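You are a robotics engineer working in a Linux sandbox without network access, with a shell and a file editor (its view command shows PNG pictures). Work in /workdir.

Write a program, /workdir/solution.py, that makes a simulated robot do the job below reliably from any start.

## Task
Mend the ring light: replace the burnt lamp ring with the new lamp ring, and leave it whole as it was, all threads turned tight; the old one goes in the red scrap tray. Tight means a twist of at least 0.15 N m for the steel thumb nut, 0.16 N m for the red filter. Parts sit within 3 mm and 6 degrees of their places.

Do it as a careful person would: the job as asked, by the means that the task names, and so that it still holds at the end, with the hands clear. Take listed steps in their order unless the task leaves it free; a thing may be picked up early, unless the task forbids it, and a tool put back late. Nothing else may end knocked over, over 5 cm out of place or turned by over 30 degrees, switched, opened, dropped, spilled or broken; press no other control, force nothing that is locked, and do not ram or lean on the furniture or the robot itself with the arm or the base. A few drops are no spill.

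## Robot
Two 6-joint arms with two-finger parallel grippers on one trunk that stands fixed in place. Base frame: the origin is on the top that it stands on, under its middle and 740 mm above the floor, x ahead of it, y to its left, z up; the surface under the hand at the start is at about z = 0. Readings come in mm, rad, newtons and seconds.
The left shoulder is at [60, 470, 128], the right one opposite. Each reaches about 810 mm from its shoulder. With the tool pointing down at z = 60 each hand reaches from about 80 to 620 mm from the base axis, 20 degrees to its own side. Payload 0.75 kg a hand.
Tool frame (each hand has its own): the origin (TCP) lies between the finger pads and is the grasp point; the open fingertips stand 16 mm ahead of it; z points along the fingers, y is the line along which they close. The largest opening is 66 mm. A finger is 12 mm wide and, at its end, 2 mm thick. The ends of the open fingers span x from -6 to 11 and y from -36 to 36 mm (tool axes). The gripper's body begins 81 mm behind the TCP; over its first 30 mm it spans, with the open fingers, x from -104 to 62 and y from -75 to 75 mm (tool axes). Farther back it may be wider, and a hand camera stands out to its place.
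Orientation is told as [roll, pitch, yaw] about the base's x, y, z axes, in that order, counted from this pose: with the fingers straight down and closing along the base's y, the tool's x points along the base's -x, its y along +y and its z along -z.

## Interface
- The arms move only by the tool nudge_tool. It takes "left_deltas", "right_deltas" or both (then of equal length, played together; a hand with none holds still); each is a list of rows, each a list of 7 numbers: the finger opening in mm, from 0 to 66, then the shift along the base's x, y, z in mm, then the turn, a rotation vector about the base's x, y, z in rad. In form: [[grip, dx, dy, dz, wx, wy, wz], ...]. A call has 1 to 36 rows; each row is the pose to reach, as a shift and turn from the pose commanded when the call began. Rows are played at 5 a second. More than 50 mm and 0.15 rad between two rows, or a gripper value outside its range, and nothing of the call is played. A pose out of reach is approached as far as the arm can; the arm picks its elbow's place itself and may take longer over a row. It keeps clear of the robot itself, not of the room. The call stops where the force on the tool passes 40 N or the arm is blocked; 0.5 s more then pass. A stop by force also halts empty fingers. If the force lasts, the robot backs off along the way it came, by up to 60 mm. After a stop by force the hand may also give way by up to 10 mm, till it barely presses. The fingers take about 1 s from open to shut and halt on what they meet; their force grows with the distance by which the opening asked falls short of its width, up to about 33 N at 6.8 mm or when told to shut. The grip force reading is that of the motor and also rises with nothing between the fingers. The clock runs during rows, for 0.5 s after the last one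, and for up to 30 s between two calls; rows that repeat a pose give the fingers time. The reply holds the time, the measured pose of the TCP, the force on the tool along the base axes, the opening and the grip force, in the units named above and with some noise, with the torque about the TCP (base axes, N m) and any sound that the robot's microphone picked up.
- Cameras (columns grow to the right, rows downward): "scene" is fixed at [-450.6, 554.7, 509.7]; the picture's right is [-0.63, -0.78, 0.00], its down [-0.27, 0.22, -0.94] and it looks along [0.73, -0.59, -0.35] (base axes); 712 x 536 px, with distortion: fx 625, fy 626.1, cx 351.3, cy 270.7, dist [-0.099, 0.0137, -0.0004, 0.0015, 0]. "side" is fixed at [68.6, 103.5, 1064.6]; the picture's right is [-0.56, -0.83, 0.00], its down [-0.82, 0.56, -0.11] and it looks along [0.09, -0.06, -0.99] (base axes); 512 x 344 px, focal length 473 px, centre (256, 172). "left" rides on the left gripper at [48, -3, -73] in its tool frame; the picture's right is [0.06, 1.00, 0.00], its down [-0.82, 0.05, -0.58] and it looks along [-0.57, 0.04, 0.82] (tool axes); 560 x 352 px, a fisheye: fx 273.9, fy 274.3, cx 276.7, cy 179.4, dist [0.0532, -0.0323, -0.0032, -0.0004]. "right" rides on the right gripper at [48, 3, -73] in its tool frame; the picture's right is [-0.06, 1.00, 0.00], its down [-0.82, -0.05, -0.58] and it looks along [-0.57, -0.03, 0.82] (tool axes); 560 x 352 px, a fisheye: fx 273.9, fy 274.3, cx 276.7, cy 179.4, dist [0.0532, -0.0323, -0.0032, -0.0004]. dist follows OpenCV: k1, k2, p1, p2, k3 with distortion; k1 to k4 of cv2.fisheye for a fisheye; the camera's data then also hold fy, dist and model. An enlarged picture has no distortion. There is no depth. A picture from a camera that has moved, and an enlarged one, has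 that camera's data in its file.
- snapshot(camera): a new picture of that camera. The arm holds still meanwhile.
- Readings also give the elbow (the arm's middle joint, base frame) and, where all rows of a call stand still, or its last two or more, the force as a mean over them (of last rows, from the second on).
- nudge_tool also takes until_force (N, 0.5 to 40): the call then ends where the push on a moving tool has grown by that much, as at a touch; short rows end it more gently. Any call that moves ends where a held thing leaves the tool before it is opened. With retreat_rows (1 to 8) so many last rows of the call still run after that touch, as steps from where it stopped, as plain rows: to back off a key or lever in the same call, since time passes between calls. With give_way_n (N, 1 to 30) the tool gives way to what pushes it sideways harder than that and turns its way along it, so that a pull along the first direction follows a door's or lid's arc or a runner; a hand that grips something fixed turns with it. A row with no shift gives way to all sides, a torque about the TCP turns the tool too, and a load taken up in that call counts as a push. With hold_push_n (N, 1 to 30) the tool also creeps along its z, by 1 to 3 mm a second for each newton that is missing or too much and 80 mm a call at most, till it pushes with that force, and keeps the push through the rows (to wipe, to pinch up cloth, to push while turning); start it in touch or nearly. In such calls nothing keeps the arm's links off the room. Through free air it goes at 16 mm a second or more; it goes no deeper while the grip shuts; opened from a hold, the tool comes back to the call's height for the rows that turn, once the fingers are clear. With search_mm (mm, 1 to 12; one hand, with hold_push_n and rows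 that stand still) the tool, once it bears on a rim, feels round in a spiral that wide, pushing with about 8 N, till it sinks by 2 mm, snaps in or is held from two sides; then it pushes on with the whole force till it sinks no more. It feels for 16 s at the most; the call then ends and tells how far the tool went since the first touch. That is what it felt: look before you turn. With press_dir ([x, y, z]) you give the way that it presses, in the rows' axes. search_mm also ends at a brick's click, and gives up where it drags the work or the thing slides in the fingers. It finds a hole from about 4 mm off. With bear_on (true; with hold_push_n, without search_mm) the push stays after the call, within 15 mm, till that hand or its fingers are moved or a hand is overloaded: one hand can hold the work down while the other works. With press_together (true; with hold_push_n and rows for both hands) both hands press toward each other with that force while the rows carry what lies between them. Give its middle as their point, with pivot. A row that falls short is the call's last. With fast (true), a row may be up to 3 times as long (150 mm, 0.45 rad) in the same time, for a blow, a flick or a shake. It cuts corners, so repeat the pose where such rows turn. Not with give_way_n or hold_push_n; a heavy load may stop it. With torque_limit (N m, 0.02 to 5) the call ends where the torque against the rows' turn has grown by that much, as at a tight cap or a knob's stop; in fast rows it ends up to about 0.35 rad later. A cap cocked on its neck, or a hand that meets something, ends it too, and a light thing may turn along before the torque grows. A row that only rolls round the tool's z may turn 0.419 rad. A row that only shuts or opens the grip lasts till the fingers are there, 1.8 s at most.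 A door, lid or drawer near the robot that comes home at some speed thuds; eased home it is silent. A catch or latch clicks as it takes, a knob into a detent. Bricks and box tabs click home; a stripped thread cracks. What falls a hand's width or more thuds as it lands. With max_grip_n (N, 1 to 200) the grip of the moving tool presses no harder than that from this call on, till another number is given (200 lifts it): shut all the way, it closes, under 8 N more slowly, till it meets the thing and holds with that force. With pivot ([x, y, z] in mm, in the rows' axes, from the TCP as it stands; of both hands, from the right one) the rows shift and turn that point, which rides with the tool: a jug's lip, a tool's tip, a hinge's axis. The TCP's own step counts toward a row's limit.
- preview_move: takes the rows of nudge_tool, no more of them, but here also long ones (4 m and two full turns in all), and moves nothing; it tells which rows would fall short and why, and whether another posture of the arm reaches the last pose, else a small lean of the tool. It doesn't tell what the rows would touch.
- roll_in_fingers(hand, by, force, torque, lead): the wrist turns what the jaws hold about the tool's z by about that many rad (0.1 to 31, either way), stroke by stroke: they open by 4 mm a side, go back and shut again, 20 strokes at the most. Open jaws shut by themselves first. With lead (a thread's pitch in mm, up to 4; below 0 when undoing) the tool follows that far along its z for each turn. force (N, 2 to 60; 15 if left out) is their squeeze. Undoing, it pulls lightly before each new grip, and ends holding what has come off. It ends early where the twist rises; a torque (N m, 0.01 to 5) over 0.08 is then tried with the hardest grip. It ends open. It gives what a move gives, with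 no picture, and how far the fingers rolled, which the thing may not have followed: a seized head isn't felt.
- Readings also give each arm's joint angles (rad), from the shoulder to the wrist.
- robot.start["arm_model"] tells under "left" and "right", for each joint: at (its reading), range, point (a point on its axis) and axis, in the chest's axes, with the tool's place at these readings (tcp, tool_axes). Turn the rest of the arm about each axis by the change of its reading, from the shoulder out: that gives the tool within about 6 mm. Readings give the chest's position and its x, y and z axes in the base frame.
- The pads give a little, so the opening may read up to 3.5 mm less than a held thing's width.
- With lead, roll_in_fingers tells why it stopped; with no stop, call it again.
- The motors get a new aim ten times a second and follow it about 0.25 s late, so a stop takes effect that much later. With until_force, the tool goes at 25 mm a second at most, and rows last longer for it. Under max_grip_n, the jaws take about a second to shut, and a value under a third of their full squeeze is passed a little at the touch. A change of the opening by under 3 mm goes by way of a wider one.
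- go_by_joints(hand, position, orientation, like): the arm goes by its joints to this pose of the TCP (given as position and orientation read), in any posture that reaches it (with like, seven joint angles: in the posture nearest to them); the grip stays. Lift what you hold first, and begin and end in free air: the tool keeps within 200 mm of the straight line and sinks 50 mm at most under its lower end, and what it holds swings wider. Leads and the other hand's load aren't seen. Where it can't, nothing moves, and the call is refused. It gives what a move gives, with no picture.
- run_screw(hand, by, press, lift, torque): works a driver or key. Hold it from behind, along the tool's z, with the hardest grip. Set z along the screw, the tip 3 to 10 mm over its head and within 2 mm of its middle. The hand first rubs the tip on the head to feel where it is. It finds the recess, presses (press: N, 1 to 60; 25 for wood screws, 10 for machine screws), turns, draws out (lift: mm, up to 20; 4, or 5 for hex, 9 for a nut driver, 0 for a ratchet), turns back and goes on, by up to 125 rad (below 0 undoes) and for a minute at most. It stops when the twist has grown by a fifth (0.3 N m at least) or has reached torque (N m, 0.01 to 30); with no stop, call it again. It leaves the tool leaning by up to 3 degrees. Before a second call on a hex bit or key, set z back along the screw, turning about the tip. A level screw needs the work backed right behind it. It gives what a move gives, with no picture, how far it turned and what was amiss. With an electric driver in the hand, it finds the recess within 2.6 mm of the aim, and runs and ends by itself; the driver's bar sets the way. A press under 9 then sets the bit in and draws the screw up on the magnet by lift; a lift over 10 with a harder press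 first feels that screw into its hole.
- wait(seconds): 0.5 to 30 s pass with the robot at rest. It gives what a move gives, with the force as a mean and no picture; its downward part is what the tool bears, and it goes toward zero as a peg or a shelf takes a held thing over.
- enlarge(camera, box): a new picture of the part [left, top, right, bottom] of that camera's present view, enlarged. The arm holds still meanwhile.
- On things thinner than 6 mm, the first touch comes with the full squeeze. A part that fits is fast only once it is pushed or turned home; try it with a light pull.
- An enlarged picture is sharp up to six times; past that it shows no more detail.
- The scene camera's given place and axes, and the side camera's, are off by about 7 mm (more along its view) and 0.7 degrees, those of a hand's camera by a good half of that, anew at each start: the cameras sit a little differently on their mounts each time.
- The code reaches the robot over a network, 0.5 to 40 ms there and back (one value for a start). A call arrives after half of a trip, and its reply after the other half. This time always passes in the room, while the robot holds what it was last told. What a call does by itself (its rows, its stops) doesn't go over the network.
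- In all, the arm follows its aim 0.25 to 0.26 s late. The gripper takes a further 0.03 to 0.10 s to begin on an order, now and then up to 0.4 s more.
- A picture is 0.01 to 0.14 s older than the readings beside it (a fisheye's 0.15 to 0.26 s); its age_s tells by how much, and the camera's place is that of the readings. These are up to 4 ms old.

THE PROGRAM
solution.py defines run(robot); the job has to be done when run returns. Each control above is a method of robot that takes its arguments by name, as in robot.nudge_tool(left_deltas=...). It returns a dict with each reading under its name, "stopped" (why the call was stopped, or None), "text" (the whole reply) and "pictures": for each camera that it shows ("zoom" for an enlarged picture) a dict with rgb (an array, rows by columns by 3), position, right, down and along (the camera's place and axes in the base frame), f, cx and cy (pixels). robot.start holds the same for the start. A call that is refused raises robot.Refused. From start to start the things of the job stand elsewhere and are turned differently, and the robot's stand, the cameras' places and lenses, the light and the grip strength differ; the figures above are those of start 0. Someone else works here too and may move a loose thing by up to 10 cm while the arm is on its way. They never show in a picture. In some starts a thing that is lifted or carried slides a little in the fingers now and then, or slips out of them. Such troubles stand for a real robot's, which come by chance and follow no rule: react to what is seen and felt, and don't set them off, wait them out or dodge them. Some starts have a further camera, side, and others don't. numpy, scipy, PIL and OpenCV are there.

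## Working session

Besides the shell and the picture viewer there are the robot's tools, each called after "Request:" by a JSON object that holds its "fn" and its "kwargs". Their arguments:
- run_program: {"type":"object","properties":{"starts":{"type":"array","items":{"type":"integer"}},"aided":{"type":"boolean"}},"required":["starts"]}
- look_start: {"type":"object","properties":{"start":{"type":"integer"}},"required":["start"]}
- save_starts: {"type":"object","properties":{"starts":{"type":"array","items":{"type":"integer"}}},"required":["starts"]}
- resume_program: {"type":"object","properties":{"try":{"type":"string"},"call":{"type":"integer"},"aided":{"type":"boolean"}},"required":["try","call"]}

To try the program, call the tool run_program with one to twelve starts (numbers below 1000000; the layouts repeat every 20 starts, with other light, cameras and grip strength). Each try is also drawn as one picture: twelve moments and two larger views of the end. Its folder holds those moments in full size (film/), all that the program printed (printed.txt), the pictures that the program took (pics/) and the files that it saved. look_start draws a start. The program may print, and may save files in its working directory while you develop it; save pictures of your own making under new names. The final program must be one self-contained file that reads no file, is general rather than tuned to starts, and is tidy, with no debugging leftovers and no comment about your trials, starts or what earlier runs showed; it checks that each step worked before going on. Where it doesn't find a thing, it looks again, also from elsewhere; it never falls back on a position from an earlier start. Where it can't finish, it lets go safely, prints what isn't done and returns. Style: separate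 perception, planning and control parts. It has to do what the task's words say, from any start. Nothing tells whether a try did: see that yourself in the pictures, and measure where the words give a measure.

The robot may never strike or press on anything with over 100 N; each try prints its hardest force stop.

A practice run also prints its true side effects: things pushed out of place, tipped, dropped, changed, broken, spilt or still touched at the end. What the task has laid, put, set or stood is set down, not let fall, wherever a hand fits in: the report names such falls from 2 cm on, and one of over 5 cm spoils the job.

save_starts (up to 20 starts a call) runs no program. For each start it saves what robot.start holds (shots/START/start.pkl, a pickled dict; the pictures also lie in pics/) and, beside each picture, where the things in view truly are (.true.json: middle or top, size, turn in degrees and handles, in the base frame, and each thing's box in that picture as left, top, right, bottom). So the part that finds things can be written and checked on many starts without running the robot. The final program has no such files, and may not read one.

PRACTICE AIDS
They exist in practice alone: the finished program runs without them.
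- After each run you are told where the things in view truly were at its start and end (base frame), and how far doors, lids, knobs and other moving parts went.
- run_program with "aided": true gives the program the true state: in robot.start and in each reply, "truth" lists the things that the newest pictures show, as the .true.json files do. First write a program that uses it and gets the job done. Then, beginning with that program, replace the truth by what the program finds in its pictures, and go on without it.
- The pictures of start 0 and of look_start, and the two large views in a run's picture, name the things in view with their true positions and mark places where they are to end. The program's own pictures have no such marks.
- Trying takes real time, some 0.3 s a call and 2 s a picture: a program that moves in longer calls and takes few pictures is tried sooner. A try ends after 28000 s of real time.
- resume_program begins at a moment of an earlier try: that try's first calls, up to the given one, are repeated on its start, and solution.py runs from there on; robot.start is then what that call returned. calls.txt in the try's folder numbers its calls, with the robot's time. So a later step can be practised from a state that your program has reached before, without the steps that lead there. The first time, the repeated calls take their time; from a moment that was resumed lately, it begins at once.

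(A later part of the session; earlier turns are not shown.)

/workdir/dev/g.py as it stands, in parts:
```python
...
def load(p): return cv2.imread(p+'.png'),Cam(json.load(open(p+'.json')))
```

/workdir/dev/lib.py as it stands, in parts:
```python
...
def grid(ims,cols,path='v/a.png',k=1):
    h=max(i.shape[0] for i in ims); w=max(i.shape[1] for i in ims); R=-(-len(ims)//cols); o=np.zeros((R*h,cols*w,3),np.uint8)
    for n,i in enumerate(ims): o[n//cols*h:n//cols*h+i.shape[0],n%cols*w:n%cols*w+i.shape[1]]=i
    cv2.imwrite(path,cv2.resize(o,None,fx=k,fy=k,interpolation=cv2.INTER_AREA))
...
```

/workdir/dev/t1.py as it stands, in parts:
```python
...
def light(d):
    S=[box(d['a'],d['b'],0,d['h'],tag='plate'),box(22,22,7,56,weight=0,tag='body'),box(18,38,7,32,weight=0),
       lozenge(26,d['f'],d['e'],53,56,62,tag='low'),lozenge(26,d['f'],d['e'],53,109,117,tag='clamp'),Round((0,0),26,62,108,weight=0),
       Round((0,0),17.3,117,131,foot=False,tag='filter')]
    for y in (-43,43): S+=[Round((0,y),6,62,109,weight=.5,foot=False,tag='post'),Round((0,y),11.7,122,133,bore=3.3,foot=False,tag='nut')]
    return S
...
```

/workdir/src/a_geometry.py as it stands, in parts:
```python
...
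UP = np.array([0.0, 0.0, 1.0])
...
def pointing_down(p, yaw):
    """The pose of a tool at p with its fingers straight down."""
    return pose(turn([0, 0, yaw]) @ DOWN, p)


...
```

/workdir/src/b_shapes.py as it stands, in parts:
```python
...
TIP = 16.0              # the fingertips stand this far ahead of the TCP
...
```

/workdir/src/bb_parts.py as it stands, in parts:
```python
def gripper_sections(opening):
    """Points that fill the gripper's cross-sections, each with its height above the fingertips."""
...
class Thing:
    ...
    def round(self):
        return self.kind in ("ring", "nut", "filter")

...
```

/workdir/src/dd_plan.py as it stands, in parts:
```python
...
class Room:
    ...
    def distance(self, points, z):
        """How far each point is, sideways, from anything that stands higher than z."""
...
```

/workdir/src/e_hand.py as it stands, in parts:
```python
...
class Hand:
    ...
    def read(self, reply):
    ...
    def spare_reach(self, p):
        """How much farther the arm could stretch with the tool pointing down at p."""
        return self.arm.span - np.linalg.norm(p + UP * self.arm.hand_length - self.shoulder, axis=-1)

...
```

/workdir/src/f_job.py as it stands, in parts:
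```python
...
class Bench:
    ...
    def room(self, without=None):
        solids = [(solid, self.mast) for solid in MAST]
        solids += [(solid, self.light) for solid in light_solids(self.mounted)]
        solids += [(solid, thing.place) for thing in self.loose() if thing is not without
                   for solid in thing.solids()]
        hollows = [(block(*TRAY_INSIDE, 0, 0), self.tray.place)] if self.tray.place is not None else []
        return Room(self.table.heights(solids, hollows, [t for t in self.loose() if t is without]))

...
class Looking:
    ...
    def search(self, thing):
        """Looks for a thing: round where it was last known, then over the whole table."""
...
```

Request:
{"fn": "run_program", "kwargs": {"starts": [2,4,5,6,8,9], "aided": true}}

```text
start 2: the program ran to its end; ended at 1427 s after 866 calls; force stops 0; side effects: none; picture: runs/016_start2/film.png
truly, at the start (base frame, mm): lamp ring middle [162.0, 93.0, 7.0], turned 175.0 degrees; reflector ring middle [310.0, 30.0, 82.0], turned -90.0 degrees; diffuser ring middle [310.0, 30.0, 93.0], turned -90.0 degrees; polariser ring middle [310.0, 30.0, 103.0], turned -90.0 degrees; lamp clamp middle [310.0, 30.0, 113.0], turned -90.0 degrees; steel thumb nut middle [310.0, 73.0, 125.0], turned -90.0 degrees; steel thumb nut middle [310.0, -13.0, 125.0], turned -90.0 degrees; red filter middle [310.0, 30.0, 124.0], turned -90.0 degrees; burnt lamp ring middle [310.0, 30.0, 69.0], turned -90.0 degrees; red scrap tray top [339.0, -130.0, 4.0], turned 67.0 degrees; scrap tray middle [339.0, -130.0, 14.0], turned 67.0 degrees; ring light leaflet middle [601.0, 69.0, 133.0], turned -95.0 degrees
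truly, at the end (base frame, mm): lamp ring middle [310.0, 30.0, 69.0], turned 175.0 degrees; reflector ring middle [310.0, 30.0, 82.0], turned -87.0 degrees; diffuser ring middle [311.0, 31.0, 93.0], turned -88.0 degrees; polariser ring middle [310.0, 30.0, 103.0], turned -79.0 degrees; lamp clamp middle [311.0, 29.0, 113.0], turned -90.0 degrees; steel thumb nut middle [310.0, 73.0, 125.0], turned 178.0 degrees; steel thumb nut middle [310.0, -13.0, 125.0], turned 151.0 degrees; red filter middle [310.0, 30.0, 124.0], turned -58.0 degrees; burnt lamp ring middle [338.0, -130.0, 11.0], turned 144.0 degrees; red scrap tray top [339.0, -130.0, 4.0], turned 67.0 degrees; scrap tray middle [339.0, -130.0, 14.0], turned 67.0 degrees; notebook middle [600.0, 490.0, 7.0], turned -82.0 degrees
Trying again: stopped in row 8 (left hand): the held thing left the tool; the commanded pose is now the measured one.
Trying again: the fingers do not get round the left thumb nut.

start 4: the program ran to its end; ended at 636 s after 314 calls; force stops 0; side effects: none; picture: runs/016_start4/film.png
truly, at the start (base frame, mm): lamp ring middle [337.0, 149.0, 7.0], turned -112.0 degrees; reflector ring middle [260.0, 80.0, 82.0], turned -90.0 degrees; diffuser ring middle [260.0, 80.0, 93.0], turned -90.0 degrees; polariser ring middle [260.0, 80.0, 103.0], turned -90.0 degrees; lamp clamp middle [260.0, 80.0, 113.0], turned -90.0 degrees; steel thumb nut middle [260.0, 123.0, 125.0], turned -90.0 degrees; steel thumb nut middle [260.0, 37.0, 125.0], turned -90.0 degrees; red filter middle [260.0, 80.0, 124.0], turned -90.0 degrees; burnt lamp ring middle [260.0, 80.0, 69.0], turned -90.0 degrees; red scrap tray top [230.0, -220.0, 4.0], turned -90.0 degrees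; ring light leaflet middle [507.0, 2.0, 133.0], turned -94.0 degrees; scrap tray middle [230.0, -220.0, 14.0], turned -90.0 degrees
truly, at the end (base frame, mm): lamp ring middle [337.0, 149.0, 7.0], turned -112.0 degrees; reflector ring middle [133.0, -19.0, 6.0], turned 0.0 degrees; diffuser ring middle [388.0, 269.0, 5.0], turned -99.0 degrees; polariser ring middle [98.0, 233.0, 5.0], turned -82.0 degrees; lamp clamp middle [256.0, 301.0, 4.0], turned -90.0 degrees; steel thumb nut middle [123.0, 161.0, 8.0], turned 17.0 degrees; steel thumb nut middle [316.0, 231.0, 8.0], turned 67.0 degrees; red filter middle [186.0, 221.0, 7.0], turned -148.0 degrees; burnt lamp ring middle [231.0, -219.0, 11.0], turned 19.0 degrees; red scrap tray top [232.0, -224.0, 4.0], turned -90.0 degrees; scrap tray middle [232.0, -224.0, 14.0], turned -90.0 degrees; ring light leaflet middle [507.0, 2.0, 133.0], turned -94.0 degrees; notebook middle [550.0, 540.0, 7.0], turned -82.0 degrees; pen pot middle [600.0, -420.0, 49.0], turned -90.0 degrees
Trying again: no hand can get at the new lamp ring.
Trying again: no hand can get at the new lamp ring.
Trying again: no hand can get at the new lamp ring.
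Trying again: no hand can get at the new lamp ring.
CRASH Trouble('no hand can get at the new lamp ring')

start 5: the program ran to its end; ended at 612 s after 312 calls; force stops 0; side effects: none; picture: runs/016_start5/film.png
truly, at the start (base frame, mm): lamp ring middle [292.0, -44.0, 7.0], turned 163.0 degrees; reflector ring middle [260.0, 80.0, 82.0], turned -90.0 degrees; diffuser ring middle [260.0, 80.0, 93.0], turned -90.0 degrees; polariser ring middle [260.0, 80.0, 103.0], turned -90.0 degrees; lamp clamp middle [260.0, 80.0, 113.0], turned -90.0 degrees; steel thumb nut middle [260.0, 123.0, 125.0], turned -90.0 degrees; steel thumb nut middle [260.0, 37.0, 125.0], turned -90.0 degrees; red filter middle [260.0, 80.0, 124.0], turned -90.0 degrees; burnt lamp ring middle [260.0, 80.0, 69.0], turned -90.0 degrees; red scrap tray top [230.0, -220.0, 4.0], turned -90.0 degrees; ring light leaflet middle [507.0, 196.0, 133.0], turned -78.0 degrees; scrap tray middle [230.0, -220.0, 14.0], turned -90.0 degrees
truly, at the end (base frame, mm): lamp ring middle [292.0, -44.0, 7.0], turned 163.0 degrees; reflector ring middle [157.0, -41.0, 6.0], turned -40.0 degrees; diffuser ring middle [124.0, 253.0, 5.0], turned -69.0 degrees; polariser ring middle [379.0, 60.0, 5.0], turned -10.0 degrees; lamp clamp middle [268.0, 300.0, 4.0], turned -90.0 degrees; steel thumb nut middle [321.0, 226.0, 8.0], turned 69.0 degrees; steel thumb nut middle [201.0, 228.0, 8.0], turned -33.0 degrees; red filter middle [124.0, 166.0, 7.0], turned -105.0 degrees; burnt lamp ring middle [228.0, -216.0, 11.0], turned -139.0 degrees; red scrap tray top [230.0, -220.0, 4.0], turned -90.0 degrees; scrap tray middle [230.0, -220.0, 14.0], turned -90.0 degrees; ring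 light leaflet middle [507.0, 196.0, 133.0], turned -78.0 degrees; notebook middle [550.0, 540.0, 7.0], turned -82.0 degrees; pen pot middle [600.0, -420.0, 49.0], turned -90.0 degrees
Trying again: no hand can get at the new lamp ring.
Trying again: no hand can get at the new lamp ring.
Trying again: no hand can get at the new lamp ring.
Trying again: no hand can get at the new lamp ring.
CRASH Trouble('no hand can get at the new lamp ring')

start 6: the program ran to its end; ended at 615 s after 308 calls; force stops 0; side effects: none; picture: runs/016_start6/film.png
truly, at the start (base frame, mm): lamp ring middle [177.0, 14.0, 7.0], turned -29.0 degrees; reflector ring middle [260.0, 80.0, 82.0], turned -90.0 degrees; diffuser ring middle [260.0, 80.0, 93.0], turned -90.0 degrees; polariser ring middle [260.0, 80.0, 103.0], turned -90.0 degrees; lamp clamp middle [260.0, 80.0, 113.0], turned -90.0 degrees; steel thumb nut middle [260.0, 123.0, 125.0], turned -90.0 degrees; steel thumb nut middle [260.0, 37.0, 125.0], turned -90.0 degrees; red filter middle [260.0, 80.0, 124.0], turned -90.0 degrees; burnt lamp ring middle [260.0, 80.0, 69.0], turned -90.0 degrees; red scrap tray top [230.0, -220.0, 4.0], turned -90.0 degrees; ring light leaflet middle [477.0, 67.0, 133.0], turned -85.0 degrees; scrap tray middle [230.0, -220.0, 14.0], turned -90.0 degrees
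truly, at the end (base frame, mm): lamp ring middle [177.0, 14.0, 7.0], turned -29.0 degrees; reflector ring middle [259.0, 385.0, 6.0], turned -89.0 degrees; diffuser ring middle [342.0, 333.0, 5.0], turned -89.0 degrees; polariser ring middle [250.0, 297.0, 5.0], turned -90.0 degrees; lamp clamp middle [109.0, 252.0, 4.0], turned -90.0 degrees; steel thumb nut middle [296.0, 235.0, 8.0], turned 88.0 degrees; steel thumb nut middle [198.0, 230.0, 8.0], turned -32.0 degrees; red filter middle [116.0, 151.0, 7.0], turned -95.0 degrees; burnt lamp ring middle [232.0, -218.0, 11.0], turned 1.0 degrees; red scrap tray top [230.0, -220.0, 4.0], turned -90.0 degrees; scrap tray middle [230.0, -220.0, 14.0], turned -90.0 degrees; ring light leaflet middle [477.0, 67.0, 133.0], turned -85.0 degrees; notebook middle [550.0, 540.0, 7.0], turned -82.0 degrees; pen pot middle [600.0, -420.0, 49.0], turned -90.0 degrees
Trying again: no hand can get at the new lamp ring.
Trying again: no hand can get at the new lamp ring.
Trying again: no hand can get at the new lamp ring.
Trying again: no hand can get at the new lamp ring.
CRASH Trouble('no hand can get at the new lamp ring')

start 8: the program ran to its end; ended at 1334 s after 775 calls; force stops 0; side effects: none; picture: runs/016_start8/film.png
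truly, at the start (base frame, mm): lamp ring middle [279.0, -201.0, 7.0], turned -133.0 degrees; reflector ring middle [360.0, -20.0, 82.0], turned -90.0 degrees; diffuser ring middle [360.0, -20.0, 93.0], turned -90.0 degrees; polariser ring middle [360.0, -20.0, 103.0], turned -90.0 degrees; lamp clamp middle [360.0, -20.0, 113.0], turned -90.0 degrees; steel thumb nut middle [360.0, 23.0, 125.0], turned -90.0 degrees; steel thumb nut middle [360.0, -63.0, 125.0], turned -90.0 degrees; red filter middle [360.0, -20.0, 124.0], turned -90.0 degrees; burnt lamp ring middle [360.0, -20.0, 69.0], turned -90.0 degrees; red scrap tray top [330.0, -320.0, 4.0], turned -90.0 degrees; scrap tray middle [330.0, -320.0, 14.0], turned -90.0 degrees; ring light leaflet middle [619.0, 15.0, 133.0], turned -94.0 degrees
truly, at the end (base frame, mm): lamp ring middle [361.0, -20.0, 69.0], turned -173.0 degrees; reflector ring middle [361.0, -19.0, 82.0], turned -100.0 degrees; diffuser ring middle [360.0, -19.0, 93.0], turned -92.0 degrees; polariser ring middle [360.0, -19.0, 103.0], turned -100.0 degrees; lamp clamp middle [361.0, -19.0, 113.0], turned -90.0 degrees; steel thumb nut middle [360.0, 23.0, 125.0], turned 121.0 degrees; steel thumb nut middle [360.0, -63.0, 125.0], turned 106.0 degrees; red filter middle [360.0, -20.0, 124.0], turned -91.0 degrees; burnt lamp ring middle [330.0, -317.0, 11.0], turned -180.0 degrees; red scrap tray top [330.0, -320.0, 4.0], turned -90.0 degrees; scrap tray middle [330.0, -320.0, 14.0], turned -90.0 degrees
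Trying again: the fingers do not get round the red filter.

start 9: the program ran to its end; ended at 1073 s after 638 calls; force stops 1, the hardest at 57 N; side effects: rl nut0 is still touched; picture: runs/016_start9/film.png
truly, at the start (base frame, mm): lamp ring middle [214.0, 16.0, 7.0], turned -73.0 degrees; reflector ring middle [360.0, 80.0, 82.0], turned -90.0 degrees; diffuser ring middle [360.0, 80.0, 93.0], turned -90.0 degrees; polariser ring middle [360.0, 80.0, 103.0], turned -90.0 degrees; lamp clamp middle [360.0, 80.0, 113.0], turned -90.0 degrees; steel thumb nut middle [360.0, 123.0, 125.0], turned -90.0 degrees; steel thumb nut middle [360.0, 37.0, 125.0], turned -90.0 degrees; red filter middle [360.0, 80.0, 124.0], turned -90.0 degrees; burnt lamp ring middle [360.0, 80.0, 69.0], turned -90.0 degrees; red scrap tray top [403.0, -71.0, 4.0], turned 27.0 degrees; scrap tray middle [403.0, -71.0, 14.0], turned 27.0 degrees; ring light leaflet middle [653.0, 151.0, 133.0], turned -86.0 degrees
truly, at the end (base frame, mm): lamp ring middle [360.0, 81.0, 69.0], turned -73.0 degrees; reflector ring middle [360.0, 80.0, 82.0], turned -88.0 degrees; diffuser ring middle [360.0, 80.0, 93.0], turned -89.0 degrees; polariser ring middle [361.0, 80.0, 103.0], turned -100.0 degrees; lamp clamp middle [360.0, 79.0, 113.0], turned -89.0 degrees; steel thumb nut middle [360.0, 123.0, 125.0], turned 58.0 degrees; steel thumb nut middle [310.0, 235.0, 8.0], turned -132.0 degrees; red filter middle [443.0, 219.0, 7.0], turned -66.0 degrees; burnt lamp ring middle [403.0, -75.0, 11.0], turned 111.0 degrees; red scrap tray top [403.0, -71.0, 4.0], turned 27.0 degrees; scrap tray middle [403.0, -71.0, 14.0], turned 27.0 degrees; ring light leaflet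 middle [653.0, 151.0, 133.0], turned -86.0 degrees
Trying again: stopped in row 8 (left hand): the held thing left the tool; the commanded pose is now the measured one.
Trying again: the fingers do not get round the left thumb nut.
Trying again: stopped in row 10 (left hand): the force on the tool passed its limit at 57 N (the readings are from after the stop); the commanded pose is now the measured one.
Trying again: stopped in row 10 (left hand): the held thing left the tool; the commanded pose is now the measured one.
Trying again: stopped in row 11 (left hand): the held thing left the tool; the commanded pose is now the measured one.
CRASH Trouble('stopped in row 10 (left hand): the held thing left the tool; the commanded pose is now the measured one')
```

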